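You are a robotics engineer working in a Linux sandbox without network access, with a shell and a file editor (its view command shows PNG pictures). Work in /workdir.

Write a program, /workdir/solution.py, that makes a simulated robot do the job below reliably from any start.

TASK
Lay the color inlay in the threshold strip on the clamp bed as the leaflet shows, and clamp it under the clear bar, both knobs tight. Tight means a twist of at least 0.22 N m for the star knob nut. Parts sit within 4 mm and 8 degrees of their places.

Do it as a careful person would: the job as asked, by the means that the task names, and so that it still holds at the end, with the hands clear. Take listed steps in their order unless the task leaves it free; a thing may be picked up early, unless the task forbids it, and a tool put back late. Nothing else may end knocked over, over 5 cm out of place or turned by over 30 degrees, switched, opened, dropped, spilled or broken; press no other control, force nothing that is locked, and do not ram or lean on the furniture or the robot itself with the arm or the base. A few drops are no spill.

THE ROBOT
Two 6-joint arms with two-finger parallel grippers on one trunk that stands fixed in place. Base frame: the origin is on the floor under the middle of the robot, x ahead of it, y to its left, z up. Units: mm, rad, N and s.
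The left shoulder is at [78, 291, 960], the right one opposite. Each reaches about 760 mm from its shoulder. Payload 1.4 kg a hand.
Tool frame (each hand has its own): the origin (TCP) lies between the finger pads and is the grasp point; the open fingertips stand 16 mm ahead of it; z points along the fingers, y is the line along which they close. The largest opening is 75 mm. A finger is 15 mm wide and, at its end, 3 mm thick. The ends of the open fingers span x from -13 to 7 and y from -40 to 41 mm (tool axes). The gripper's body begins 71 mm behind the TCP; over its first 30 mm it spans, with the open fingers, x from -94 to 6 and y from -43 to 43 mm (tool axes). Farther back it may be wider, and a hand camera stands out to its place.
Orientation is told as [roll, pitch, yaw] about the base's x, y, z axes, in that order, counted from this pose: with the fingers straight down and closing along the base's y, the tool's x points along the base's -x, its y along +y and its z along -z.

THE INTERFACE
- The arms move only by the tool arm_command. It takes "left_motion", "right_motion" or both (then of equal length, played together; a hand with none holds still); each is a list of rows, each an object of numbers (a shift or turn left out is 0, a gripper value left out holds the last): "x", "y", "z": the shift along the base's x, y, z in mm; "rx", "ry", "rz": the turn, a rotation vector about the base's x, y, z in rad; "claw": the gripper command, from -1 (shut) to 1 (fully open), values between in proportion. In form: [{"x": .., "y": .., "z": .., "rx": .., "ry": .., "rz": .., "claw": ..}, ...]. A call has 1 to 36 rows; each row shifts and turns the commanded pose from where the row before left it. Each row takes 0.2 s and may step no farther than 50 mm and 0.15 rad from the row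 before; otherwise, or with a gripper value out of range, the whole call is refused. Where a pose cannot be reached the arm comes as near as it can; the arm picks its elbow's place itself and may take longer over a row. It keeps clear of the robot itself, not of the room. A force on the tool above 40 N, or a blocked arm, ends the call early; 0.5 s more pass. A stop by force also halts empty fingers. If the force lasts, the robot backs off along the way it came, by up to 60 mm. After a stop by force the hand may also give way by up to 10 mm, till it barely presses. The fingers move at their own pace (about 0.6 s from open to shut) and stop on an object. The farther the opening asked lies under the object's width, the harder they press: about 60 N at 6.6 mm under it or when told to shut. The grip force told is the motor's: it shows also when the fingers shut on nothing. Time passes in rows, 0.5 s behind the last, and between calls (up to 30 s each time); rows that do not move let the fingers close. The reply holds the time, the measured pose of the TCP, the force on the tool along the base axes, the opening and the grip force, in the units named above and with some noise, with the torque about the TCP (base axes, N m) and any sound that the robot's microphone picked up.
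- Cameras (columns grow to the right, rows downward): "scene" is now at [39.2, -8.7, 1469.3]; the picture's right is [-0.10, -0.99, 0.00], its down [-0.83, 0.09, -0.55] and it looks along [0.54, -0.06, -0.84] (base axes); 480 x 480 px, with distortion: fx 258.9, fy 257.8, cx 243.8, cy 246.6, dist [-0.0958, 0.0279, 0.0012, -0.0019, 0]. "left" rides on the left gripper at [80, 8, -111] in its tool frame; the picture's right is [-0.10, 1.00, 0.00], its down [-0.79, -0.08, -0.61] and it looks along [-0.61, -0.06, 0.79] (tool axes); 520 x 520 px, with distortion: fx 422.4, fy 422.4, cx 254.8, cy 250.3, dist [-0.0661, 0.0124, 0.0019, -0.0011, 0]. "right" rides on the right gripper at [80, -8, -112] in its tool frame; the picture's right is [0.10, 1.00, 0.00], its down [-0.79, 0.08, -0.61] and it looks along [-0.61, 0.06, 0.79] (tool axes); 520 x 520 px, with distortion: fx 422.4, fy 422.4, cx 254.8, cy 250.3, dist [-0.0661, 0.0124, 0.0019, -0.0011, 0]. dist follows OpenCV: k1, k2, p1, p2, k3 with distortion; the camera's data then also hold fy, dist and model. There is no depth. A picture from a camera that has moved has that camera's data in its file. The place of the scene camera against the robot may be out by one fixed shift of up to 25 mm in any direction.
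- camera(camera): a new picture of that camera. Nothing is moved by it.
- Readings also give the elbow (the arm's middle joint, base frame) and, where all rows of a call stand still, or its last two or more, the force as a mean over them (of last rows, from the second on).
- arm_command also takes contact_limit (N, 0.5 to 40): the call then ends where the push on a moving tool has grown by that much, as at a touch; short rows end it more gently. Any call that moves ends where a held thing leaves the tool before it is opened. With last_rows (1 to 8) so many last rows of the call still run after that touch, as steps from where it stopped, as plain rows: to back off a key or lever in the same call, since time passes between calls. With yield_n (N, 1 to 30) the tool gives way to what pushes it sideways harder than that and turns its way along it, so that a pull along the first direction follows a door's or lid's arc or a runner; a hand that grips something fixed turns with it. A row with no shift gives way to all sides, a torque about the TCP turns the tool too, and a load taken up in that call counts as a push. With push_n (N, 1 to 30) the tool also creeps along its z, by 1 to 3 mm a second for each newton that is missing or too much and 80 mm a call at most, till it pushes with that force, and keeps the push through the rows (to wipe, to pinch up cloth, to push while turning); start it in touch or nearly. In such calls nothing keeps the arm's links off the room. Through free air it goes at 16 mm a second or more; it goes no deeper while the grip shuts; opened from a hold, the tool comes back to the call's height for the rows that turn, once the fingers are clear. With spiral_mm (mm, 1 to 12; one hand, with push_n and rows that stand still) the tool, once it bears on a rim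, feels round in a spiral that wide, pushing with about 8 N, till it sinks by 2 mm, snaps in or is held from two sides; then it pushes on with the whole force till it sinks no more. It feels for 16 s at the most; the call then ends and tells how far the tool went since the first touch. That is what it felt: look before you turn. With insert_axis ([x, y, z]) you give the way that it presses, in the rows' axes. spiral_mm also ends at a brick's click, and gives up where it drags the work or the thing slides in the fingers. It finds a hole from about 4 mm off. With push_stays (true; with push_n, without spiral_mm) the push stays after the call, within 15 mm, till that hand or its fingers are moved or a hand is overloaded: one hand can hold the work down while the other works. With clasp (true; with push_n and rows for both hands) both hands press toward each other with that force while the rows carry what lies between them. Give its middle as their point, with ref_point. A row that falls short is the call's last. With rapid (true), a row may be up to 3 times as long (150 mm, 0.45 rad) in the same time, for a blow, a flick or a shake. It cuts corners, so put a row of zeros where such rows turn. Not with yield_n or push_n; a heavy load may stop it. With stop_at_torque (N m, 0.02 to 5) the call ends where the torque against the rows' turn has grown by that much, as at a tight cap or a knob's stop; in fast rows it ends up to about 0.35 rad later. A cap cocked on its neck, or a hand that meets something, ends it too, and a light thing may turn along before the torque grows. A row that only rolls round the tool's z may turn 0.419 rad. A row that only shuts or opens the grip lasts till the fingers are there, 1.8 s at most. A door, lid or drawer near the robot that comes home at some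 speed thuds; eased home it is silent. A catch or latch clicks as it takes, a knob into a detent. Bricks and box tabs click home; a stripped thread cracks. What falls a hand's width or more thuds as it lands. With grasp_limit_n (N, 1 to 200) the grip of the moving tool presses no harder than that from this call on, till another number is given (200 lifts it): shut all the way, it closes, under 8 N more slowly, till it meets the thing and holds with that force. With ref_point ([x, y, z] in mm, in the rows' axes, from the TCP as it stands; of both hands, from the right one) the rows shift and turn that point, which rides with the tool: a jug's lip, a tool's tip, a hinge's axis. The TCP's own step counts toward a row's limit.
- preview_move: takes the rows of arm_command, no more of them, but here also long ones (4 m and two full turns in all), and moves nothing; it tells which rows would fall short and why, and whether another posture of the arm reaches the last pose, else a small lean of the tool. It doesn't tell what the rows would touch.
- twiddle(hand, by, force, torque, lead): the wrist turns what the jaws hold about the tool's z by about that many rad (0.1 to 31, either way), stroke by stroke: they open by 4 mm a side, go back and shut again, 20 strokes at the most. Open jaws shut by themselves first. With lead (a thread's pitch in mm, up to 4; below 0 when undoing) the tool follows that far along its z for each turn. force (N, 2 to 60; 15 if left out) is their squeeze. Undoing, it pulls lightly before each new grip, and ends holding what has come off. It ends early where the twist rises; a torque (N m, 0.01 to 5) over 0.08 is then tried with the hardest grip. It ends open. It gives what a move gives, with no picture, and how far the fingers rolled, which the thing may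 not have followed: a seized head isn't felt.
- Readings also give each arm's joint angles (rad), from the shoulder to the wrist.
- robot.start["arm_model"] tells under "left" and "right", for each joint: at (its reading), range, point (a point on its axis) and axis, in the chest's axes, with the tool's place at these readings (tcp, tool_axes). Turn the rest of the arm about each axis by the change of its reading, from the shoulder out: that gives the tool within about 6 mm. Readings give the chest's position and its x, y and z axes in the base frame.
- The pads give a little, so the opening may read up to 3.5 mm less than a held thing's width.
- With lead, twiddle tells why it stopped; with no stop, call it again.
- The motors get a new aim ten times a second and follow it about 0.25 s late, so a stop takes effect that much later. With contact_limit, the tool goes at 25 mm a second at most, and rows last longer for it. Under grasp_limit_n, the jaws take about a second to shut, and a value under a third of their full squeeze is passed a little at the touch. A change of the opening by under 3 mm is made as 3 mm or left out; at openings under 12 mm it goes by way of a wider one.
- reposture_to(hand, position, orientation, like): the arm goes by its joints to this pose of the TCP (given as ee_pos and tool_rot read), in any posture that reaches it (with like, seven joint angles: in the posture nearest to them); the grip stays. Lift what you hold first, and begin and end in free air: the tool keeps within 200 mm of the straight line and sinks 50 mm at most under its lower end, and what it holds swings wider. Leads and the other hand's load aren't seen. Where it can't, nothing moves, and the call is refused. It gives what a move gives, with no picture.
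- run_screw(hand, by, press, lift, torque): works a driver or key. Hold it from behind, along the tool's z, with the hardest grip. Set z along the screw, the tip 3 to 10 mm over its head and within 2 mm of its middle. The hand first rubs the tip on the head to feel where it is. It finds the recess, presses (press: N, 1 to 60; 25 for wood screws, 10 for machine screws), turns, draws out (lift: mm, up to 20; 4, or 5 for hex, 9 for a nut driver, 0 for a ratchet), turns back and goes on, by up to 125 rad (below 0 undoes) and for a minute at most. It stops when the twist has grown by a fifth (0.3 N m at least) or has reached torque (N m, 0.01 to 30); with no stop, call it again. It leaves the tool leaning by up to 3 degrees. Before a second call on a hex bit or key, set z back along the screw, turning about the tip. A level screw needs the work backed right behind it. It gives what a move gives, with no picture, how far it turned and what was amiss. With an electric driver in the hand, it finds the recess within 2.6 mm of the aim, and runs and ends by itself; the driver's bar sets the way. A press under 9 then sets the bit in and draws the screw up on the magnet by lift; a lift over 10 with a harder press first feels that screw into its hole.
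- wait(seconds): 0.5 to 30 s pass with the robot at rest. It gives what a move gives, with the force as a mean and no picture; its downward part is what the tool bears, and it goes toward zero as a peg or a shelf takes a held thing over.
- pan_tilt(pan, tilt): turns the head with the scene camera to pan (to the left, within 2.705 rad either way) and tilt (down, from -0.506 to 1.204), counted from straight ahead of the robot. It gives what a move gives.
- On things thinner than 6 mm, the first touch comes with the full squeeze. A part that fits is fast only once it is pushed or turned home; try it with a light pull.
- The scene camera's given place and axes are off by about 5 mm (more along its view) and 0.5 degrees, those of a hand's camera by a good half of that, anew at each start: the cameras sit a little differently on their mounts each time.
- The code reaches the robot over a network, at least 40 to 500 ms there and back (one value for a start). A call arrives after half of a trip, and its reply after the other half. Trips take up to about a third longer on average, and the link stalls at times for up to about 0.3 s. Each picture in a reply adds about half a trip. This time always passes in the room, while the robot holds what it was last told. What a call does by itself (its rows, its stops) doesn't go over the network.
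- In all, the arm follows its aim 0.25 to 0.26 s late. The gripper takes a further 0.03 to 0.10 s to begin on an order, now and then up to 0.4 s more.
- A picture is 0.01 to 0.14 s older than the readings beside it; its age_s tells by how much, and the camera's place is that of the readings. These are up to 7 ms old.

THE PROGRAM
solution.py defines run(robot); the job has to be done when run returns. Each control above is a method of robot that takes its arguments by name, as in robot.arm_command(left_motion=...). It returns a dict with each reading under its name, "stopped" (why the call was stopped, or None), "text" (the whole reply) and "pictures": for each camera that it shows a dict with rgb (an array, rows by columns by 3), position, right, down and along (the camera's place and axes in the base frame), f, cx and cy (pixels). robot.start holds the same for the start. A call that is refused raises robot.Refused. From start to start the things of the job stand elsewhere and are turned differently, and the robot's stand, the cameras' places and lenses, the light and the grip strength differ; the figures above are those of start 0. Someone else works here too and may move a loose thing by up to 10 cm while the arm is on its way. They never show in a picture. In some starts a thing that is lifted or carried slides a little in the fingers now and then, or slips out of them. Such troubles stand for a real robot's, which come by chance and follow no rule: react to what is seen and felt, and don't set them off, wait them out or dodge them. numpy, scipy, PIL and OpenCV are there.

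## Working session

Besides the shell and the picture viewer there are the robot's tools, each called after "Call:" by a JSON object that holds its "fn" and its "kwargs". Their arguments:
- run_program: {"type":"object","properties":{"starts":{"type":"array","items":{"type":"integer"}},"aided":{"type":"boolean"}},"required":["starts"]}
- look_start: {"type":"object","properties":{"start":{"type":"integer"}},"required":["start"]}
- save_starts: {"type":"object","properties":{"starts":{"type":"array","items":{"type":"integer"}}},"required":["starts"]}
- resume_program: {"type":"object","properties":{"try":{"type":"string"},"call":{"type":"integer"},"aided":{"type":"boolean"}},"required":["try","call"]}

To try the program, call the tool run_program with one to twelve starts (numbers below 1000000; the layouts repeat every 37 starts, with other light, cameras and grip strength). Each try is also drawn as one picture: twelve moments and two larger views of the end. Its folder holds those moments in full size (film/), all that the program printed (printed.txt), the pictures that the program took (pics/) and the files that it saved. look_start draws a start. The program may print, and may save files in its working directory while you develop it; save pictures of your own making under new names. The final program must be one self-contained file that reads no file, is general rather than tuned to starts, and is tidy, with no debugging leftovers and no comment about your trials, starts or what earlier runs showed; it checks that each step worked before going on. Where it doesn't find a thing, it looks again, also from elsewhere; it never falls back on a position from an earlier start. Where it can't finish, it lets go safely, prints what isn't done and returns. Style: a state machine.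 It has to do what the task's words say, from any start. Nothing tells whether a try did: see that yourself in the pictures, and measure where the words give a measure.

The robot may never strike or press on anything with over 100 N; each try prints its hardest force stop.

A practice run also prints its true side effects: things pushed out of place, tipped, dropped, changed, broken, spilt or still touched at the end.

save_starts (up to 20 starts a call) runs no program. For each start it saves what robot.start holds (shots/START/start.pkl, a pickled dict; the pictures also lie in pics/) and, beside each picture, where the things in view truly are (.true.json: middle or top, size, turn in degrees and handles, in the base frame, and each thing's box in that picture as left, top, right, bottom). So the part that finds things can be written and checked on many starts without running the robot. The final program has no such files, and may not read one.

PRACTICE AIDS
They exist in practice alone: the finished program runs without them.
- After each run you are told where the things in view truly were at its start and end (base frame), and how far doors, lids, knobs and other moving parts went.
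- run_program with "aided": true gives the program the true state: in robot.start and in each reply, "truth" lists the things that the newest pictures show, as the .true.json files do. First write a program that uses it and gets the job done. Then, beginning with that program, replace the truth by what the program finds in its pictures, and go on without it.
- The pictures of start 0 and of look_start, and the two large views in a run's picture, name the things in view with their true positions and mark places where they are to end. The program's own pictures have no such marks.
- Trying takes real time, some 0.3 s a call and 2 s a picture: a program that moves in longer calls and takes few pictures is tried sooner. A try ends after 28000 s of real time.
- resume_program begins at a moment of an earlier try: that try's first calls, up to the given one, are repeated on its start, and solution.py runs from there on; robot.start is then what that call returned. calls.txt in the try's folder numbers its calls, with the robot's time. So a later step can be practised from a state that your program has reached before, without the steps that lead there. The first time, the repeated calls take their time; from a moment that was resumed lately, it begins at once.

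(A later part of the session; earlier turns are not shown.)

Call:
{"fn": "run_program", "kwargs": {"starts": [0,4,9,12,14,16,1,3,5,11,17,18]}}

```text
start 0: the program ran to its end; ended at 2563 s after 1117 calls; force stops 0; side effects: none; picture: runs/039_start0/film.png
truly, at the start (base frame, mm): grooved threshold strip middle [418.0, -133.0, 758.0], turned 84.0 degrees; blue inlay piece middle [563.0, 237.0, 758.0], turned 37.0 degrees; blue inlay piece middle [561.0, -391.0, 758.0], turned -163.0 degrees; brown inlay piece middle [637.0, -390.0, 758.0], turned -166.0 degrees; brown inlay piece middle [374.0, -341.0, 750.0], turned 48.0 degrees; green inlay piece middle [467.0, -441.0, 758.0], turned 116.0 degrees; green inlay piece middle [408.0, 228.0, 758.0], turned -170.0 degrees; pink inlay piece middle [644.0, 197.0, 758.0], turned -41.0 degrees; pink inlay piece middle [418.0, 326.0, 758.0], turned 1.0 degrees; black inlay piece middle [481.0, 302.0, 758.0], turned -128.0 degrees; black inlay piece middle [498.0, -344.0, 758.0], turned -97.0 degrees; clear pressure bar middle [721.0, -102.0, 755.0], turned 106.0 degrees; star knob nut middle [433.0, 172.0, 763.0], turned -160.0 degrees; star knob nut middle [601.0, -285.0, 763.0], turned -172.0 degrees; inlay parts board middle [547.0, -70.0, 746.0], turned -90.0 degrees; inlay clamp bed middle [567.0, -70.0, 782.0], turned -90.0 degrees
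truly, at the end (base frame, mm): grooved threshold strip middle [567.0, -69.0, 778.0], turned 90.0 degrees; blue inlay piece middle [566.0, -57.0, 787.0], turned -90.0 degrees; blue inlay piece middle [567.0, -82.0, 787.0], turned -90.0 degrees; brown inlay piece middle [567.0, -107.0, 787.0], turned -90.0 degrees; brown inlay piece middle [567.0, -31.0, 787.0], turned 90.0 degrees; green inlay piece middle [567.0, -131.0, 787.0], turned -90.0 degrees; green inlay piece middle [566.0, -8.0, 787.0], turned 90.0 degrees; pink inlay piece middle [566.0, 16.0, 787.0], turned -90.0 degrees; pink inlay piece middle [567.0, -154.0, 787.0], turned 90.0 degrees; black inlay piece middle [567.0, 36.0, 787.0], turned 90.0 degrees; black inlay piece middle [566.0, -175.0, 787.0], turned -90.0 degrees; clear pressure bar middle [568.0, -69.0, 799.0], turned 90.0 degrees; star knob nut middle [567.0, 82.0, 817.0], turned 36.0 degrees; star knob nut middle [566.0, -222.0, 817.0], turned 23.0 degrees
The inlay is laid and clamped.

start 4: the program ran to its end; ended at 2051 s after 897 calls; force stops 0; side effects: none; picture: runs/039_start4/film.png
truly, at the start (base frame, mm): grooved threshold strip middle [258.0, -49.0, 758.0], turned 96.0 degrees; blue inlay piece middle [252.0, 296.0, 758.0], turned 8.0 degrees; blue inlay piece middle [358.0, -499.0, 746.0], turned -15.0 degrees; brown inlay piece middle [425.0, -305.0, 758.0], turned 155.0 degrees; brown inlay piece middle [503.0, -394.0, 758.0], turned 75.0 degrees; green inlay piece middle [263.0, -491.0, 750.0], turned 44.0 degrees; green inlay piece middle [442.0, 234.0, 758.0], turned -112.0 degrees; pink inlay piece middle [466.0, 305.0, 758.0], turned 112.0 degrees; pink inlay piece middle [327.0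, 169.0, 758.0], turned -36.0 degrees; black inlay piece middle [386.0, 326.0, 758.0], turned -52.0 degrees; black inlay piece middle [322.0, -363.0, 758.0], turned 138.0 degrees; clear pressure bar middle [578.0, 71.0, 755.0], turned 72.0 degrees; star knob nut middle [412.0, 173.0, 763.0], turned -76.0 degrees; star knob nut middle [413.0, -391.0, 763.0], turned -113.0 degrees; inlay clamp bed middle [417.0, -70.0, 782.0], turned -90.0 degrees; inlay parts board middle [397.0, -70.0, 746.0], turned -90.0 degrees
truly, at the end (base frame, mm): grooved threshold strip middle [417.0, -70.0, 778.0], turned 90.0 degrees; blue inlay piece middle [417.0, -57.0, 787.0], turned -92.0 degrees; blue inlay piece middle [417.0, -82.0, 787.0], turned 89.0 degrees; brown inlay piece middle [417.0, -32.0, 787.0], turned 90.0 degrees; brown inlay piece middle [417.0, -107.0, 787.0], turned -90.0 degrees; green inlay piece middle [417.0, -131.0, 787.0], turned -90.0 degrees; green inlay piece middle [416.0, -8.0, 787.0], turned 90.0 degrees; pink inlay piece middle [417.0, -154.0, 787.0], turned 90.0 degrees; pink inlay piece middle [417.0, 15.0, 787.0], turned -90.0 degrees; black inlay piece middle [417.0, 36.0, 787.0], turned 90.0 degrees; black inlay piece middle [417.0, -175.0, 787.0], turned -90.0 degrees; clear pressure bar middle [418.0, -69.0, 799.0], turned 90.0 degrees; star knob nut middle [417.0, 82.0, 817.0], turned -173.0 degrees; star knob nut middle [417.0, -222.0, 817.0], turned 135.0 degrees; towel middle [583.0, 455.0, 763.0], its own corners [[664.0, 477.0, 761.0], [506.0, 523.0, 745.0], [493.0, 442.0, 745.0], [663.0, 393.0, 779.0]], 23% lying open; towel tub middle [582.0, 458.0, 770.0], turned -90.0 degrees
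The inlay is laid and clamped.

start 9: the program ran to its end; ended at 2722 s after 1232 calls; force stops 0; side effects: none; picture: runs/039_start9/film.png
truly, at the start (base frame, mm): grooved threshold strip middle [432.0, -58.0, 758.0], turned -80.0 degrees; blue inlay piece middle [574.0, 330.0, 758.0], turned -115.0 degrees; blue inlay piece middle [543.0, -324.0, 758.0], turned 3.0 degrees; brown inlay piece middle [612.0, -340.0, 758.0], turned 84.0 degrees; brown inlay piece middle [372.0, -395.0, 751.0], turned 107.0 degrees; green inlay piece middle [473.0, -398.0, 758.0], turned 121.0 degrees; green inlay piece middle [431.0, 317.0, 758.0], turned 180.0 degrees; pink inlay piece middle [445.0, 392.0, 754.0], turned 29.0 degrees; pink inlay piece middle [660.0, 315.0, 758.0], turned -128.0 degrees; black inlay piece middle [619.0, 243.0, 758.0], turned -127.0 degrees; black inlay piece middle [437.0, -312.0, 758.0], turned -86.0 degrees; clear pressure bar middle [703.0, -180.0, 758.0], turned -104.0 degrees; star knob nut middle [438.0, 243.0, 763.0], turned -67.0 degrees; star knob nut middle [448.0, -249.0, 763.0], turned 6.0 degrees; inlay parts board middle [547.0, -20.0, 746.0], turned -90.0 degrees; inlay clamp bed middle [567.0, -20.0, 782.0], turned -90.0 degrees
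truly, at the end (base frame, mm): grooved threshold strip middle [567.0, -20.0, 778.0], turned -90.0 degrees; blue inlay piece middle [567.0, -10.0, 787.0], turned -90.0 degrees; blue inlay piece middle [567.0, -34.0, 787.0], turned 90.0 degrees; brown inlay piece middle [567.0, 13.0, 787.0], turned 90.0 degrees; brown inlay piece middle [567.0, -58.0, 787.0], turned 90.0 degrees; green inlay piece middle [567.0, -81.0, 787.0], turned -90.0 degrees; green inlay piece middle [567.0, 37.0, 787.0], turned 90.0 degrees; pink inlay piece middle [567.0, -105.0, 787.0], turned -90.0 degrees; pink inlay piece middle [567.0, 63.0, 787.0], turned 89.0 degrees; black inlay piece middle [567.0, 86.0, 787.0], turned 90.0 degrees; black inlay piece middle [567.0, -125.0, 787.0], turned -90.0 degrees; clear pressure bar middle [568.0, -21.0, 799.0], turned -90.0 degrees; star knob nut middle [568.0, 132.0, 817.0], turned -113.0 degrees; star knob nut middle [566.0, -172.0, 817.0], turned -53.0 degrees
The inlay is laid and clamped.

start 12: the program ran to its end; ended at 2567 s after 1157 calls; force stops 0; side effects: none; picture: runs/039_start12/film.png
truly, at the start (base frame, mm): grooved threshold strip middle [452.0, -70.0, 758.0], turned -90.0 degrees; blue inlay piece middle [420.0, 288.0, 758.0], turned -120.0 degrees; blue inlay piece middle [395.0, -277.0, 758.0], turned -142.0 degrees; brown inlay piece middle [432.0, -485.0, 746.0], turned -59.0 degrees; brown inlay piece middle [512.0, -371.0, 758.0], turned -25.0 degrees; green inlay piece middle [517.0, -293.0, 758.0], turned 71.0 degrees; green inlay piece middle [540.0, 286.0, 758.0], turned 97.0 degrees; pink inlay piece middle [438.0, 159.0, 758.0], turned 71.0 degrees; pink inlay piece middle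 [504.0, 156.0, 758.0], turned -117.0 degrees; black inlay piece middle [488.0, 327.0, 758.0], turned -171.0 degrees; black inlay piece middle [589.0, -303.0, 758.0], turned -38.0 degrees; clear pressure bar middle [710.0, -232.0, 757.0], turned 70.0 degrees; star knob nut middle [462.0, 219.0, 763.0], turned -180.0 degrees; star knob nut middle [521.0, -432.0, 763.0], turned 133.0 degrees; inlay parts board middle [547.0, -70.0, 746.0], turned -90.0 degrees; inlay clamp bed middle [567.0, -70.0, 782.0], turned -90.0 degrees
truly, at the end (base frame, mm): grooved threshold strip middle [566.0, -70.0, 778.0], turned -90.0 degrees; blue inlay piece middle [567.0, -81.0, 787.0], turned -91.0 degrees; blue inlay piece middle [566.0, -56.0, 787.0], turned 90.0 degrees; brown inlay piece middle [567.0, -106.0, 787.0], turned -90.0 degrees; brown inlay piece middle [566.0, -32.0, 787.0], turned 89.0 degrees; green inlay piece middle [567.0, -131.0, 787.0], turned -90.0 degrees; green inlay piece middle [566.0, -8.0, 787.0], turned 90.0 degrees; pink inlay piece middle [566.0, 15.0, 787.0], turned -90.0 degrees; pink inlay piece middle [567.0, -154.0, 787.0], turned 90.0 degrees; black inlay piece middle [567.0, 36.0, 787.0], turned 90.0 degrees; black inlay piece middle [566.0, -175.0, 787.0], turned -90.0 degrees; clear pressure bar middle [567.0, -70.0, 799.0], turned 90.0 degrees; star knob nut middle [567.0, 82.0, 817.0], turned -24.0 degrees; star knob nut middle [566.0, -222.0, 817.0], turned -38.0 degrees
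The inlay is laid and clamped.

start 14: the program ran to its end; ended at 1896 s after 849 calls; force stops 0; side effects: none; picture: runs/039_start14/film.png
truly, at the start (base frame, mm): grooved threshold strip middle [295.0, 23.0, 758.0], turned -85.0 degrees; blue inlay piece middle [337.0, 210.0, 758.0], turned -80.0 degrees; blue inlay piece middle [417.0, -409.0, 758.0], turned 131.0 degrees; brown inlay piece middle [370.0, -333.0, 758.0], turned -25.0 degrees; brown inlay piece middle [502.0, -356.0, 758.0], turned 56.0 degrees; green inlay piece middle [348.0, -434.0, 746.0], turned 106.0 degrees; pink inlay piece middle [410.0, 224.0, 758.0], turned -143.0 degrees; pink inlay piece middle [352.0, 331.0, 758.0], turned -155.0 degrees; black inlay piece middle [401.0, 393.0, 752.0], turned 178.0 degrees; black inlay piece middle [585.0, -306.0, 758.0], turned -88.0 degrees; clear pressure bar middle [612.0, -22.0, 755.0], turned 85.0 degrees; star knob nut middle [524.0, 217.0, 763.0], turned 46.0 degrees; star knob nut middle [310.0, -303.0, 763.0], turned -98.0 degrees; inlay clamp bed middle [467.0, -20.0, 782.0], turned -90.0 degrees; inlay parts board middle [447.0, -20.0, 746.0], turned -90.0 degrees
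truly, at the end (base frame, mm): grooved threshold strip middle [467.0, -19.0, 778.0], turned -90.0 degrees; blue inlay piece middle [467.0, -6.0, 787.0], turned -90.0 degrees; blue inlay piece middle [467.0, -33.0, 787.0], turned -89.0 degrees; brown inlay piece middle [467.0, 19.0, 787.0], turned 90.0 degrees; brown inlay piece middle [466.0, -57.0, 787.0], turned -90.0 degrees; green inlay piece middle [467.0, -81.0, 787.0], turned -90.0 degrees; green inlay piece middle [466.0, 42.0, 787.0], turned 90.0 degrees; pink inlay piece middle [467.0, 65.0, 787.0], turned 90.0 degrees; pink inlay piece middle [467.0, -104.0, 787.0], turned 90.0 degrees; black inlay piece middle [467.0, 86.0, 787.0], turned 90.0 degrees; black inlay piece middle [466.0, -125.0, 787.0], turned -90.0 degrees; clear pressure bar middle [468.0, -19.0, 799.0], turned 90.0 degrees; star knob nut middle [468.0, 133.0, 817.0], turned -36.0 degrees; star knob nut middle [467.0, -171.0, 817.0], turned 105.0 degrees; folded crew t-shirt middle [471.0, -809.0, 769.0], turned -89.0 degrees
The inlay is laid and clamped.

start 16: the program ran to its end; ended at 2521 s after 1160 calls; force stops 0; side effects: none; picture: runs/039_start16/film.png
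truly, at the start (base frame, mm): grooved threshold strip middle [430.0, -68.0, 758.0], turned 110.0 degrees; blue inlay piece middle [650.0, 255.0, 758.0], turned 48.0 degrees; blue inlay piece middle [441.0, -413.0, 758.0], turned -71.0 degrees; brown inlay piece middle [649.0, -359.0, 758.0], turned -116.0 degrees; brown inlay piece middle [473.0, -527.0, 746.0], turned 9.0 degrees; green inlay piece middle [575.0, -384.0, 758.0], turned -66.0 degrees; green inlay piece middle [649.0, 183.0, 758.0], turned 103.0 degrees; pink inlay piece middle [580.0, 343.0, 746.0], turned -71.0 degrees; pink inlay piece middle [499.0, 213.0, 758.0], turned -53.0 degrees; black inlay piece middle [551.0, 282.0, 758.0], turned 101.0 degrees; black inlay piece middle [499.0, -361.0, 758.0], turned 59.0 degrees; clear pressure bar middle [667.0, -70.0, 758.0], turned -90.0 degrees; star knob nut middle [402.0, 287.0, 763.0], turned 53.0 degrees; star knob nut middle [536.0, -452.0, 763.0], turned 135.0 degrees
truly, at the end (base frame, mm): grooved threshold strip middle [568.0, -69.0, 778.0], turned -90.0 degrees; blue inlay piece middle [568.0, -54.0, 787.0], turned 90.0 degrees; blue inlay piece middle [445.0, -248.0, 758.0], turned 75.0 degrees; brown inlay piece middle [568.0, -31.0, 787.0], turned 90.0 degrees; brown inlay piece middle [568.0, -78.0, 787.0], turned -90.0 degrees; green inlay piece middle [568.0, -130.0, 787.0], turned -90.0 degrees; green inlay piece middle [567.0, -7.0, 787.0], turned 90.0 degrees; pink inlay piece middle [568.0, -153.0, 787.0], turned -90.0 degrees; pink inlay piece middle [568.0, 16.0, 787.0], turned 90.0 degrees; black inlay piece middle [568.0, 37.0, 787.0], turned 90.0 degrees; black inlay piece middle [568.0, -174.0, 787.0], turned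 -90.0 degrees; clear pressure bar middle [667.0, -69.0, 758.0], turned -90.0 degrees; star knob nut middle [402.0, 287.0, 763.0], turned 53.0 degrees; star knob nut middle [536.0, -451.0, 763.0], turned 135.0 degrees
Not done: laying a blue piece, laying a bar, laying a knob, laying a knob, tightening the knobs (the blue piece does not go into the groove).

start 1: the program ran to its end; ended at 2039 s after 939 calls; force stops 0; side effects: none; picture: runs/039_start1/film.png
truly, at the start (base frame, mm): grooved threshold strip middle [402.0, -20.0, 758.0], turned -90.0 degrees; blue inlay piece middle [387.0, 210.0, 758.0], turned -80.0 degrees; blue inlay piece middle [432.0, -434.0, 746.0], turned -71.0 degrees; brown inlay piece middle [360.0, -247.0, 758.0], turned -89.0 degrees; brown inlay piece middle [599.0, -347.0, 758.0], turned 49.0 degrees; green inlay piece middle [342.0, -468.0, 746.0], turned 159.0 degrees; green inlay piece middle [375.0, 334.0, 758.0], turned 130.0 degrees; pink inlay piece middle [536.0, 308.0, 758.0], turned 97.0 degrees; pink inlay piece middle [533.0, 389.0, 754.0], turned 162.0 degrees; black inlay piece middle [468.0, 282.0, 758.0], turned -149.0 degrees; black inlay piece middle [524.0, -378.0, 758.0], turned 14.0 degrees; clear pressure bar middle [647.0, -54.0, 758.0], turned 96.0 degrees; star knob nut middle [575.0, 247.0, 763.0], turned -70.0 degrees; star knob nut middle [361.0, -410.0, 763.0], turned -15.0 degrees; inlay clamp bed middle [517.0, -20.0, 782.0], turned -90.0 degrees; inlay parts board middle [497.0, -20.0, 746.0], turned -90.0 degrees
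truly, at the end (base frame, mm): grooved threshold strip middle [516.0, -19.0, 778.0], turned -90.0 degrees; blue inlay piece middle [516.0, -7.0, 787.0], turned -90.0 degrees; blue inlay piece middle [517.0, -34.0, 787.0], turned 89.0 degrees; brown inlay piece middle [516.0, 18.0, 787.0], turned 89.0 degrees; brown inlay piece middle [516.0, -57.0, 787.0], turned -91.0 degrees; green inlay piece middle [516.0, -81.0, 787.0], turned -90.0 degrees; green inlay piece middle [517.0, 42.0, 787.0], turned 90.0 degrees; pink inlay piece middle [517.0, 66.0, 787.0], turned 90.0 degrees; pink inlay piece middle [516.0, -104.0, 787.0], turned 90.0 degrees; black inlay piece middle [518.0, 86.0, 787.0], turned 90.0 degrees; black inlay piece middle [515.0, -125.0, 787.0], turned -90.0 degrees; clear pressure bar middle [517.0, -20.0, 799.0], turned -90.0 degrees; star knob nut middle [517.0, 133.0, 817.0], turned -159.0 degrees; star knob nut middle [516.0, -171.0, 817.0], turned -157.0 degrees
The inlay is laid and clamped.

start 3: the program ran to its end; ended at 941 s after 418 calls; force stops 0; side effects: none; picture: runs/039_start3/film.png
truly, at the start (base frame, mm): grooved threshold strip middle [412.0, 17.0, 758.0], turned -84.0 degrees; blue inlay piece middle [410.0, 364.0, 758.0], turned 11.0 degrees; blue inlay piece middle [355.0, -270.0, 758.0], turned 155.0 degrees; brown inlay piece middle [663.0, -234.0, 754.0], turned 70.0 degrees; brown inlay piece middle [521.0, -328.0, 758.0], turned 164.0 degrees; green inlay piece middle [603.0, -234.0, 758.0], turned -179.0 degrees; green inlay piece middle [518.0, 287.0, 758.0], turned -10.0 degrees; pink inlay piece middle [360.0, 221.0, 758.0], turned -121.0 degrees; pink inlay piece middle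 [593.0, 329.0, 758.0], turned -125.0 degrees; black inlay piece middle [483.0, 369.0, 758.0], turned -24.0 degrees; black inlay piece middle [453.0, -382.0, 758.0], turned 48.0 degrees; clear pressure bar middle [617.0, -20.0, 758.0], turned -90.0 degrees; star knob nut middle [447.0, 211.0, 763.0], turned 169.0 degrees; star knob nut middle [587.0, -305.0, 763.0], turned -172.0 degrees
truly, at the end (base frame, mm): grooved threshold strip middle [516.0, -20.0, 778.0], turned -90.0 degrees; blue inlay piece middle [410.0, 364.0, 758.0], turned 11.0 degrees; blue inlay piece middle [355.0, -270.0, 758.0], turned 155.0 degrees; brown inlay piece middle [721.0, -238.0, 746.0], turned 119.0 degrees; brown inlay piece middle [521.0, -328.0, 758.0], turned 164.0 degrees; green inlay piece middle [517.0, -81.0, 787.0], turned -90.0 degrees; green inlay piece middle [516.0, 41.0, 787.0], turned 90.0 degrees; pink inlay piece middle [516.0, 65.0, 787.0], turned 90.0 degrees; pink inlay piece middle [516.0, -105.0, 787.0], turned 90.0 degrees; black inlay piece middle [517.0, 86.0, 787.0], turned 90.0 degrees; black inlay piece middle [516.0, -125.0, 787.0], turned -90.0 degrees; clear pressure bar middle [617.0, -20.0, 758.0], turned -90.0 degrees; star knob nut middle [447.0, 211.0, 763.0], turned 169.0 degrees; star knob nut middle [587.0, -305.0, 763.0], turned -172.0 degrees
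Not done: laying a brown piece, laying a brown piece, laying a blue piece, laying a blue piece, laying a bar, laying a knob, laying a knob, tightening the knobs (no grip on the brown piece is in reach).

start 5: the program ran to its end; ended at 2454 s after 1022 calls; force stops 0; side effects: none; picture: runs/039_start5/film.png
truly, at the start (base frame, mm): grooved threshold strip middle [338.0, 91.0, 757.0], turned 90.0 degrees; blue inlay piece middle [428.0, 342.0, 758.0], turned -26.0 degrees; blue inlay piece middle [574.0, -265.0, 758.0], turned -108.0 degrees; brown inlay piece middle [446.0, -298.0, 758.0], turned -145.0 degrees; brown inlay piece middle [509.0, -241.0, 758.0], turned -178.0 degrees; green inlay piece middle [381.0, -132.0, 758.0], turned 78.0 degrees; green inlay piece middle [609.0, 323.0, 758.0], turned 34.0 degrees; pink inlay piece middle [535.0, 474.0, 758.0], turned -86.0 degrees; pink inlay piece middle [471.0, 485.0, 756.0], turned -110.0 degrees; black inlay piece middle [510.0, 303.0, 758.0], turned 70.0 degrees; black inlay piece middle [330.0, -362.0, 746.0], turned 77.0 degrees; clear pressure bar middle [617.0, 80.0, 758.0], turned -90.0 degrees; star knob nut middle [544.0, 409.0, 763.0], turned 45.0 degrees; star knob nut middle [590.0, -197.0, 763.0], turned 148.0 degrees; folded crew t-shirt middle [521.0, -709.0, 769.0], turned -89.0 degrees; folded crew t-shirt middle [538.0, -704.0, 749.0], turned -91.0 degrees
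truly, at the end (base frame, mm): grooved threshold strip middle [517.0, 81.0, 778.0], turned 90.0 degrees; blue inlay piece middle [517.0, 94.0, 787.0], turned -91.0 degrees; blue inlay piece middle [517.0, 69.0, 787.0], turned -91.0 degrees; brown inlay piece middle [517.0, 43.0, 787.0], turned -91.0 degrees; brown inlay piece middle [516.0, 118.0, 787.0], turned 90.0 degrees; green inlay piece middle [517.0, 19.0, 787.0], turned -90.0 degrees; green inlay piece middle [516.0, 142.0, 787.0], turned 90.0 degrees; pink inlay piece middle [517.0, 165.0, 787.0], turned -90.0 degrees; pink inlay piece middle [517.0, -4.0, 787.0], turned 90.0 degrees; black inlay piece middle [517.0, 186.0, 787.0], turned 90.0 degrees; black inlay piece middle [516.0, -25.0, 787.0], turned -90.0 degrees; clear pressure bar middle [518.0, 79.0, 799.0], turned -90.0 degrees; star knob nut middle [517.0, 232.0, 817.0], turned -159.0 degrees; star knob nut middle [516.0, -72.0, 817.0], turned 20.0 degrees; folded crew t-shirt middle [521.0, -709.0, 769.0], turned -89.0 degrees; folded crew t-shirt middle [538.0, -704.0, 749.0], turned -91.0 degrees
The inlay is laid and clamped.

start 11: the program ran to its end; ended at 1399 s after 578 calls; force stops 0; side effects: none; picture: runs/039_start11/film.png
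truly, at the start (base frame, mm): grooved threshold strip middle [395.0, 93.0, 758.0], turned 76.0 degrees; blue inlay piece middle [398.0, 320.0, 758.0], turned -31.0 degrees; blue inlay piece middle [603.0, -121.0, 758.0], turned 154.0 degrees; brown inlay piece middle [452.0, -124.0, 758.0], turned 92.0 degrees; brown inlay piece middle [448.0, -294.0, 758.0], turned 149.0 degrees; green inlay piece middle [375.0, -122.0, 758.0], turned -111.0 degrees; green inlay piece middle [354.0, 384.0, 758.0], turned -24.0 degrees; pink inlay piece middle [608.0, 408.0, 758.0], turned -98.0 degrees; pink inlay piece middle [355.0, 442.0, 758.0], turned -90.0 degrees; black inlay piece middle [433.0, 434.0, 758.0], turned 170.0 degrees; black inlay piece middle [382.0, -180.0, 758.0], turned 35.0 degrees; clear pressure bar middle [613.0, 189.0, 758.0], turned 85.0 degrees; star knob nut middle [522.0, 387.0, 763.0], turned -45.0 degrees; star knob nut middle [627.0, -204.0, 763.0], turned 13.0 degrees; inlay parts board middle [497.0, 80.0, 746.0], turned -90.0 degrees; inlay clamp bed middle [517.0, 80.0, 782.0], turned -90.0 degrees
truly, at the end (base frame, mm): grooved threshold strip middle [516.0, 80.0, 778.0], turned 90.0 degrees; blue inlay piece middle [398.0, 320.0, 758.0], turned -31.0 degrees; blue inlay piece middle [603.0, -121.0, 758.0], turned 154.0 degrees; brown inlay piece middle [516.0, 114.0, 787.0], turned 90.0 degrees; brown inlay piece middle [448.0, -294.0, 758.0], turned 149.0 degrees; green inlay piece middle [517.0, 19.0, 787.0], turned -90.0 degrees; green inlay piece middle [516.0, 141.0, 787.0], turned 90.0 degrees; pink inlay piece middle [516.0, 165.0, 787.0], turned 90.0 degrees; pink inlay piece middle [517.0, -5.0, 787.0], turned 90.0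 degrees; black inlay piece middle [517.0, 186.0, 787.0], turned 90.0 degrees; black inlay piece middle [516.0, -25.0, 787.0], turned -90.0 degrees; clear pressure bar middle [613.0, 189.0, 758.0], turned 85.0 degrees; star knob nut middle [522.0, 387.0, 763.0], turned -45.0 degrees; star knob nut middle [627.0, -204.0, 763.0], turned 13.0 degrees; folded crew t-shirt middle [521.0, -709.0, 769.0], turned -89.0 degrees; folded crew t-shirt middle [538.0, -704.0, 749.0], turned -91.0 degrees
Not done: laying a brown piece, laying a brown piece, laying a blue piece, laying a blue piece, laying a bar, laying a knob, laying a knob, tightening the knobs (the brown piece is not where it was).

start 17: the program ran to its end; ended at 2429 s after 1013 calls; force stops 0; side effects: none; picture: runs/039_start17/film.png
truly, at the start (base frame, mm): grooved threshold strip middle [402.0, 30.0, 758.0], turned -90.0 degrees; blue inlay piece middle [639.0, -224.0, 758.0], turned -55.0 degrees; brown inlay piece middle [578.0, -256.0, 758.0], turned 167.0 degrees; brown inlay piece middle [320.0, -301.0, 750.0], turned 133.0 degrees; green inlay piece middle [517.0, -213.0, 758.0], turned 121.0 degrees; green inlay piece middle [486.0, 287.0, 758.0], turned 31.0 degrees; pink inlay piece middle [347.0, 292.0, 758.0], turned -130.0 degrees; pink inlay piece middle [404.0, 260.0, 758.0], turned -75.0 degrees; black inlay piece middle [359.0, 388.0, 758.0], turned -132.0 degrees; black inlay piece middle [396.0, -220.0, 758.0], turned 75.0 degrees; clear pressure bar middle [617.0, 30.0, 758.0], turned -90.0 degrees; star knob nut middle [473.0, 373.0, 763.0], turned -41.0 degrees; star knob nut middle [486.0, -433.0, 751.0], turned -52.0 degrees; inlay clamp bed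 middle [517.0, 30.0, 782.0], turned -90.0 degrees; inlay parts board middle [497.0, 30.0, 746.0], turned -90.0 degrees
truly, at the end (base frame, mm): grooved threshold strip middle [517.0, 31.0, 778.0], turned 90.0 degrees; blue inlay piece middle [517.0, 19.0, 787.0], turned 90.0 degrees; blue inlay piece middle [518.0, 43.0, 787.0], turned 90.0 degrees; brown inlay piece middle [517.0, 68.0, 787.0], turned 90.0 degrees; brown inlay piece middle [517.0, -7.0, 787.0], turned -90.0 degrees; green inlay piece middle [517.0, -30.0, 787.0], turned -90.0 degrees; green inlay piece middle [517.0, 92.0, 787.0], turned 90.0 degrees; pink inlay piece middle [518.0, 115.0, 787.0], turned -90.0 degrees; pink inlay piece middle [517.0, -54.0, 787.0], turned 90.0 degrees; black inlay piece middle [518.0, 136.0, 787.0], turned 90.0 degrees; black inlay piece middle [517.0, -75.0, 787.0], turned -90.0 degrees; clear pressure bar middle [518.0, 30.0, 799.0], turned 90.0 degrees; star knob nut middle [517.0, 183.0, 817.0], turned -114.0 degrees; star knob nut middle [516.0, -121.0, 817.0], turned -96.0 degrees; folded crew t-shirt middle [521.0, -759.0, 769.0], turned -89.0 degrees
The inlay is laid and clamped.

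start 18: the program ran to its end; ended at 2117 s after 985 calls; force stops 0; side effects: none; picture: runs/039_start18/film.png
truly, at the start (base frame, mm): grooved threshold strip middle [299.0, 105.0, 758.0], turned -86.0 degrees; blue inlay piece middle [323.0, 453.0, 758.0], turned -41.0 degrees; blue inlay piece middle [622.0, -116.0, 746.0], turned 180.0 degrees; brown inlay piece middle [421.0, -349.0, 746.0], turned 169.0 degrees; brown inlay piece middle [316.0, -368.0, 746.0], turned -30.0 degrees; green inlay piece middle [533.0, -266.0, 758.0], turned -69.0 degrees; green inlay piece middle [407.0, 310.0, 758.0], turned -85.0 degrees; pink inlay piece middle [407.0, 375.0, 758.0], turned -90.0 degrees; pink inlay piece middle [307.0, 322.0, 758.0], turned -152.0 degrees; black inlay piece middle [493.0, -163.0, 758.0], turned -20.0 degrees; clear pressure bar middle [634.0, 78.0, 754.0], turned -74.0 degrees; star knob nut middle [477.0, 366.0, 763.0], turned -1.0 degrees; star knob nut middle [328.0, -301.0, 763.0], turned 162.0 degrees; inlay clamp bed middle [467.0, 80.0, 782.0], turned -90.0 degrees; inlay parts board middle [447.0, 80.0, 746.0], turned -90.0 degrees; folded crew t-shirt middle [471.0, -709.0, 769.0], turned -89.0 degrees
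truly, at the end (base frame, mm): grooved threshold strip middle [467.0, 81.0, 778.0], turned -90.0 degrees; blue inlay piece middle [467.0, 72.0, 787.0], turned 90.0 degrees; blue inlay piece middle [467.0, 96.0, 787.0], turned -90.0 degrees; brown inlay piece middle [468.0, 119.0, 787.0], turned 90.0 degrees; brown inlay piece middle [466.0, 49.0, 787.0], turned -90.0 degrees; green inlay piece middle [467.0, 25.0, 787.0], turned -90.0 degrees; green inlay piece middle [467.0, 143.0, 787.0], turned 90.0 degrees; pink inlay piece middle [467.0, 2.0, 787.0], turned 90.0 degrees; pink inlay piece middle [467.0, 166.0, 787.0], turned 90.0 degrees; black inlay piece middle [468.0, 187.0, 787.0], turned 90.0 degrees; black inlay piece middle [467.0, -19.0, 787.0], turned -90.0 degrees; clear pressure bar middle [468.0, 80.0, 799.0], turned -90.0 degrees; star knob nut middle [468.0, 233.0, 817.0], turned -144.0 degrees; star knob nut middle [466.0, -71.0, 817.0], turned 9.0 degrees; folded crew t-shirt middle [471.0, -709.0, 769.0], turned -89.0 degrees; folded crew t-shirt middle [488.0, -704.0, 749.0], turned -91.0 degrees
The inlay is laid and clamped.
```

```bash
cd /workdir && for s in 0 4 9 12 14 1 5 17 18 16 3 11; do echo "== $s: $(grep -c SETBACK runs/039_start$s/dbg.txt) setbacks; $(grep -c CRASH runs/039_start$s/dbg.txt) crashes"; grep -E "SETBACK|SOUND" runs/039_start$s/dbg.txt | cut -c1-120 | sort | uniq -c; done; grep -v "^     move" runs/039_start18/dbg.txt | awk '/STATE FIND \(.black piece., 1\)/{f=1} f{print} /STATE FIND \(.pink piece., 0\)/{exit}' | cut -c1-170 | head -70
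```

```text
== 0: 1 setbacks; 0 crashes
      1 SETBACK a move was stopped in row 9 (left hand): the held thing left the tool; the commanded pose is now the measured on
== 4: 2 setbacks; 0 crashes
      1 SETBACK the bar is not where it was
      1 SETBACK the grip on the bar missed
== 9: 2 setbacks; 0 crashes
      1 SETBACK the black piece is not where it was
      1 SETBACK the brown piece does not sit in the hand as it should
== 12: 2 setbacks; 0 crashes
      1 SETBACK something is in the way of the right hand
      1 SETBACK the blue piece is not where it was
== 14: 1 setbacks; 0 crashes
      1 SETBACK the black piece is not where it was
== 1: 1 setbacks; 0 crashes
      1 SETBACK the pink piece is not where it was
== 5: 0 setbacks; 0 crashes
== 17: 2 setbacks; 0 crashes
      1 SETBACK the grip on the knob missed
      1 SETBACK the knob is not where it was
== 18: 1 setbacks; 0 crashes
      1 SETBACK the bar does not sit in the hand as it should
== 16: 10 setbacks; 0 crashes
      1 SETBACK a move was stopped in row 4 (left hand): the held thing left the tool; the commanded pose is now the measured on
      8 SETBACK the blue piece does not go into the groove
      1 SETBACK the grip on the blue piece missed
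== 3: 9 setbacks; 0 crashes
      4 SETBACK no grip on the brown piece is in reach
      2 SETBACK the brown piece is not where it was
      3 SETBACK the grip on the brown piece missed
== 11: 9 setbacks; 0 crashes
      1 SETBACK a move was stopped in row 10 (left hand): the held thing left the tool; the commanded pose is now the measured o
      1 SETBACK a move was stopped in row 6 (left hand): the held thing left the tool; the commanded pose is now the measured on
      6 SETBACK the brown piece is not where it was
      1 SETBACK the grip on the brown piece missed
STATE FIND ('black piece', 1) call 101 t=215 cpu=24 rss=793
STATE TAKE ('black piece', 1) call 101 t=215 cpu=24 rss=793
plan black piece right 2.59 y-20 l0 r0 [  30.9 -245.5   22.8] 41.6
look 29 right (0.93, 71) at [  32.4 -247.2   67.1] moved [-0.6  1.5 -0.3 -0.   0.   0.1]
  found black piece 15.91 [  26.5 -243.7    6.1] 160.56 0.01
plan black piece right 2.6 y-19 l0 r0 [  31.  -245.3   22.9] 41.6
     press [-1.  -0.5  0.5  0.  -0.1  0. ]
  at grip [-0.8 -0.5  1.3  0.  -0.1  0.1]
  closed 29.5 [-1.5 -0.5 -0.1  0.  -0.1 -0.1]
look 30 right (0.93, 54) at [  30.6 -246.7   49.9] moved [ 0.9 -0.6 -0.7  0.1 -0.1  0. ]
  held 1.0 36 moved [ 1.3 -1.  -0.3 -0.7  3.  -0.4] opening 29.5
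  laying cost inf
STATE SHIFT ('black piece', 1) call 112 t=239 cpu=27 rss=793
stage 0.09 y-60 l-3 r-1 [-119.9 -182.9   22.6] 0.0
look 31 right (0.98, 90) at [-120.8 -181.5   49.7] moved [-0.2  1.3 -0.3  0.   0.   0.1]
     press [-1.3 -0.6  0.3 -0.1  0.3  0.2]
look 32 right (0.98, 96) at [-119.5 -185.    64.1] moved [-0.3 -0.2 -0.1 -0.   0.   0. ]
  found black piece 17.51 [-123.2 -180.6    6.1] 120.66 0.01
STATE FIND ('black piece', 1) call 122 t=256 cpu=28 rss=793
STATE TAKE ('black piece', 1) call 122 t=256 cpu=28 rss=793
plan black piece right 0.09 y121 l-12 r0 [-118.6 -188.4   23.7] 41.6
look 33 right (0.98, 98) at [-118.  -192.    67.6] moved [-0.7 -0.5  0.9  0.2  0.1  0.1]
  found black piece 18.12 [-123.5 -180.8    6.1] 120.84 0.0
plan black piece right 0.1 y121 l-12 r0 [-118.8 -188.6   23.8] 41.6
     press [-0.5  1.5  0.2 -0.1 -0.1  0.4]
     press [-0.1  1.7 -0.3  0.2 -0.1  0.1]
  at grip [-0.4  2.  -0.2  0.2 -0.1  0.2]
  closed 29.4 [-0.5  2.1 -0.1  0.2 -0.1  0.2]
look 34 right (0.97, 57) at [-120.1 -186.4   50.5] moved [-0.7  0.  -1.4 -0.   0.   0. ]
  held 0.85 28 moved [-0.4 -0.7 -1.3 -0.2  1.9 -0.4] opening 29.4
  laying cost 0.91
STATE LAY ('black piece', 1) call 133 t=279 cpu=29 rss=793
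  gap 4.25 0.25 11.7 [69.2  0.2 97. ]
look 35 right (0.98, 189) at [   0.8 -108.3   68.7] moved [ 0.7 -0.4 -0.7  0.1  0.1  0.1]
  inlay 0.91 85 [-0.2  0.3  0.2 -0.  -0.   0.3]
  held 0.97 32 moved [ 0.1 -0.  -0.3 -0.  -0.7 -0.1] opening 29.4
     press [-0.  -0.4  1.3 -0.1  0.2  0.1]
     press [-1.4 -0.7 -0.7 -0.2  0.6  0.1]
     press [-2.  -0.4 -0.9 -0.7  0.3  0.1]
     press [-0.4 -2.  -0.4 -0.3  0.4 -0. ]
look 36 right (0.97, 169) at [  -0.5 -113.3   50.8] moved [0.3 0.5 0.3 0.2 0.  0. ]
  inlay 0.88 66 [-0.4 -0.6  0.1 -0.   0.   0.1]
  set 0.64 [-0.6 -0.3 -0.2]
STATE CHECK ('black piece', 1) call 149 t=309 cpu=30 rss=793
look 37 right (0.92, 280) at [   0.5 -112.9   90.4] moved [-0.  -0.2 -0.5 -0.   0.1 -0. ]
  inlay 0.93 253 [-0.4 -0.7  0.3 -0.   0.   0. ]
  lies 0.68 28 ratio 0.98 slide 0.14
STATE CHOOSE ('black piece', 1) call 150 t=309 cpu=30 rss=793
STATE FIND ('pink piece', 0) call 150 t=309 cpu=30 rss=793
```

```bash
cd /workdir && grep -v "^     move" runs/039_start18/dbg.txt | grep -E "STATE (LAY|CHECK|SPREAD|INSPECT|SHIFT|REC|FETCH|TIGH)|gap|set |lies|inlay|SETBACK|  bar|ends|over" | cut -c1-150 | head -150
```

```text
STATE LAY ('strip', 0) call 45 t=105 cpu=17 rss=793
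  over [-0.6  0.4 13.9 -0.   0.3 -0.1]
  ends [ 113.5   -0.4    3.2 -114.5   -0.3    4.3]
  ends [ 112.7   -0.3    1.2 -115.3   -0.7    1.8]
STATE CHECK ('strip', 0) call 65 t=143 cpu=22 rss=793
  inlay 0.99 223 [ 0.3 -0.2  0.4 -0.   0.   0.1]
STATE LAY ('black piece', 0) call 80 t=180 cpu=23 rss=793
  gap 4.25 0.25 11.7 [-103.6    0.3   68.7]
  inlay 0.82 85 [ 0.2  0.   0.2  0.  -0.   0.1]
  inlay 0.81 72 [-0.2  0.6  0.2  0.  -0.   0.1]
  set 0.36 [ 0.4 -0.  -1.1]
STATE CHECK ('black piece', 0) call 100 t=215 cpu=24 rss=793
  inlay 0.77 120 [-0.1 -0.4  0.1  0.  -0.   0.2]
  lies 0.84 43 ratio 0.78 slide -0.0
STATE SHIFT ('black piece', 1) call 112 t=239 cpu=27 rss=793
STATE LAY ('black piece', 1) call 133 t=279 cpu=29 rss=793
  gap 4.25 0.25 11.7 [69.2  0.2 97. ]
  inlay 0.91 85 [-0.2  0.3  0.2 -0.  -0.   0.3]
  inlay 0.88 66 [-0.4 -0.6  0.1 -0.   0.   0.1]
  set 0.64 [-0.6 -0.3 -0.2]
STATE CHECK ('black piece', 1) call 149 t=309 cpu=30 rss=793
  inlay 0.93 253 [-0.4 -0.7  0.3 -0.   0.   0. ]
  lies 0.68 28 ratio 0.98 slide 0.14
STATE LAY ('pink piece', 0) call 161 t=331 cpu=31 rss=793
  gap 4.5 0.0 10.94 [94.7 -0.1 75.5]
  inlay 0.84 103 [-0.4 -0.6  0.3  0.1 -0.   0.1]
  inlay 0.76 93 [-0.1  0.7  0.1  0.   0.   0.1]
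  set 0.76 [ 0.8 -0.5 -0.5]
STATE CHECK ('pink piece', 0) call 180 t=369 cpu=32 rss=793
  inlay 0.88 212 [-0.5  0.5  0.4  0.   0.  -0. ]
  lies 0.88 30 ratio 1.04 slide 0.14
STATE LAY ('pink piece', 1) call 193 t=399 cpu=33 rss=793
  gap 4.5 0.25 10.81 [77.  -1.5 94.9]
  inlay 1.0 69 [-0.4 -0.5  0.3 -0.1 -0.  -0. ]
  inlay 0.9 100 [-0.5 -0.3  0.3 -0.1  0.   0. ]
  set 2.34 [-2.3 -0.4 -0.1]
  inlay 0.86 97 [-0.6 -0.6  0.4 -0.1  0.   0. ]
  set 2.19 [-2.2 -0.4 -0.2]
STATE CHECK ('pink piece', 1) call 215 t=447 cpu=34 rss=793
  inlay 0.88 145 [-0.6  1.1  0.2 -0.   0.  -0. ]
  lies 0.96 50 ratio 0.74 slide 0.25
STATE LAY ('green piece', 0) call 227 t=476 cpu=35 rss=793
  gap 4.5 0.25 10.76 [95.2 -0.3 77.4]
  inlay 0.99 111 [-0.4 -0.7  0.2  0.1  0.   0. ]
  inlay 0.98 118 [-0.2  0.5  0.1  0.  -0.   0. ]
  set 0.2 [ 0.2 -0.3 -0.3]
STATE CHECK ('green piece', 0) call 246 t=518 cpu=36 rss=793
  inlay 0.92 246 [-0.4  0.6  0.1  0.  -0.  -0.1]
  lies 1.0 34 ratio 0.92 slide -0.13
STATE LAY ('green piece', 1) call 260 t=545 cpu=37 rss=793
  gap 4.75 0.5 10.66 [ 68.    0.  103.9]
  inlay 0.91 225 [-0.4  0.4  0.5  0.   0.  -0.1]
  inlay 0.93 199 [-0.5 -0.7  0.3 -0.  -0.  -0. ]
  set 0.87 [-0.9  0.3 -0.7]
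STATE CHECK ('green piece', 1) call 279 t=580 cpu=38 rss=793
  inlay 0.94 345 [-0.3 -0.6  0.3 -0.   0.  -0.2]
  lies 1.0 34 ratio 0.57 slide -0.18
STATE SHIFT ('brown piece', 0) call 291 t=604 cpu=41 rss=793
STATE LAY ('brown piece', 0) call 312 t=647 cpu=45 rss=1188
  gap 4.25 0.0 11.01 [91.7 -0.4 78.6]
  inlay 0.91 174 [-0.2 -0.6  0.2 -0.  -0.  -0. ]
  inlay 0.92 147 [-0.1  0.6  0.1  0.  -0.   0.2]
  set 0.32 [ 0.3 -0.2 -0.3]
STATE CHECK ('brown piece', 0) call 332 t=688 cpu=46 rss=1188
  inlay 0.88 308 [-0.5  0.5  0.2  0.   0.  -0.1]
  lies 0.91 31 ratio 1.1 slide 0.18
STATE SHIFT ('brown piece', 1) call 346 t=714 cpu=49 rss=1188
STATE LAY ('brown piece', 1) call 367 t=760 cpu=54 rss=1188
  gap 4.25 0.0 11.06 [-81.9  -0.5  88.3]
  inlay 0.87 128 [-0.5  0.8  0.1  0.   0.  -0.2]
  inlay 0.83 156 [-0.5 -0.1  0.3 -0.  -0.  -0.2]
  set -0.31 [ 0.3 -0.1 -0.6]
STATE CHECK ('brown piece', 1) call 384 t=796 cpu=55 rss=1188
  inlay 0.91 247 [-0.5  0.9  0.2 -0.   0.  -0. ]
  lies 0.83 43 ratio 0.95 slide 0.12
STATE LAY ('blue piece', 0) call 399 t=826 cpu=57 rss=1188
  gap 4.5 0.25 10.72 [ 47.   -0.1 119.5]
  inlay 0.94 172 [-0.4 -0.7  0.4  0.1  0.  -0.1]
  inlay 0.86 183 [-0.6 -0.1  0.5  0.   0.   0.1]
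  set -0.77 [-0.8 -0.3 -0.8]
STATE CHECK ('blue piece', 0) call 418 t=864 cpu=58 rss=1188
  inlay 0.83 265 [-0.5 -0.2  0.4  0.   0.   0. ]
  lies 0.9 47 ratio 0.46 slide 0.1
STATE LAY ('blue piece', 1) call 430 t=890 cpu=60 rss=1188
  gap 2.75 0.25 2.36 [91.4 -1.  75.4]
  inlay 0.82 188 [-0.5 -0.1  0.1  0.   0.   0.1]
  inlay 0.88 183 [-0.6  0.2  0.1  0.   0.  -0. ]
  set 1.54 [-1.5  0.4 -0. ]
STATE CHECK ('blue piece', 1) call 448 t=934 cpu=61 rss=1188
  inlay 0.9 332 [-0.6  0.8  0.1  0.   0.  -0. ]
  lies 0.91 31 ratio 1.1 slide 1.96
STATE SPREAD ('blue piece', 1) call 449 t=934 cpu=62 rss=1188
STATE INSPECT ('blue piece', 1) call 466 t=960 cpu=62 rss=1188
  inlay 0.93 551 [-0.2  0.4  0.2  0.  -0.1 -0.1]
  lies 1.0 37 ratio 0.94 slide 0.43
  lies 1.0 34 ratio 1.11 slide -0.01
  lies 1.0 34 ratio 1.07 slide -0.32
  lies 0.97 37 ratio 0.89 slide -0.55
  lies 0.93 39 ratio 0.95 slide -0.03
  inlay 0.93 573 [-0.3  0.8  0.2  0.  -0.1 -0.1]
  lies 1.0 40 ratio 0.8 slide 0.49
  lies 1.0 41 ratio 0.88 slide 0.21
  lies 0.9 38 ratio 1.03 slide -0.31
  lies 0.88 37 ratio 0.76 slide -0.48
  lies 0.93 39 ratio 0.77 slide 1.28
STATE FETCH ('bar', 0) call 470 t=968 cpu=65 rss=1188
STATE LAY ('bar', 0) call 483 t=1001 cpu=74 rss=1188
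SETBACK the bar does not sit in the hand as it should
STATE RECOVER ('bar', 0) call 487 t=1012 cpu=76 rss=1188
STATE INSPECT ('bar', 0) call 501 t=1042 cpu=77 rss=1188
  inlay 0.77 454 [-0.3  0.6  0.1  0.  -0.1 -0.1]
  lies 0.97 36 ratio 1.2 slide 0.57
  lies 1.0 34 ratio 0.98 slide 0.05
  lies 1.0 34 ratio 0.83 slide -0.23
  lies 0.87 33 ratio 0.95 slide -0.48
  lies 0.86 36 ratio 0.38 slide -1.57
  inlay 0.73 436 [-0.4  0.7  0.3 -0.  -0.1 -0.1]
  lies 1.0 39 ratio 0.46 slide 6.3
  lies 1.0 41 ratio 0.62 slide 6.01
  lies 0.88 37 ratio 1.04 slide 5.49
  lies 0.9 36 ratio 0.68 slide 5.05
  lies 0.88 36 ratio 0.91 slide 4.88
STATE FETCH ('bar', 0) call 505 t=1051 cpu=80 rss=1188
STATE LAY ('bar', 0) call 515 t=1075 cpu=86 rss=1188
  over [ 0.8  1.2 27.5  0.5 -0.4  0. ]
  ends [ 150.3    1.4    9.5 -149.7    1.5    9.3]
  ends [ 149.     0.4    0.6 -151.     0.7    0.3]
STATE CHECK ('bar', 0) call 535 t=1108 cpu=89 rss=1188
  bar 0.6 145 [-0.5 -1.6 -0.9 -1.2 -1.6 -2. ]
STATE LAY ('knob', 0) call 552 t=1144 cpu=91 rss=1188
STATE CHECK ('knob', 0) call 568 t=1175 cpu=92 rss=1188
STATE LAY ('knob', 1) call 581 t=1199 cpu=94 rss=1188
STATE CHECK ('knob', 1) call 597 t=1231 cpu=94 rss=1188
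STATE TIGHTEN None call 598 t=1231 cpu=94 rss=1188
```

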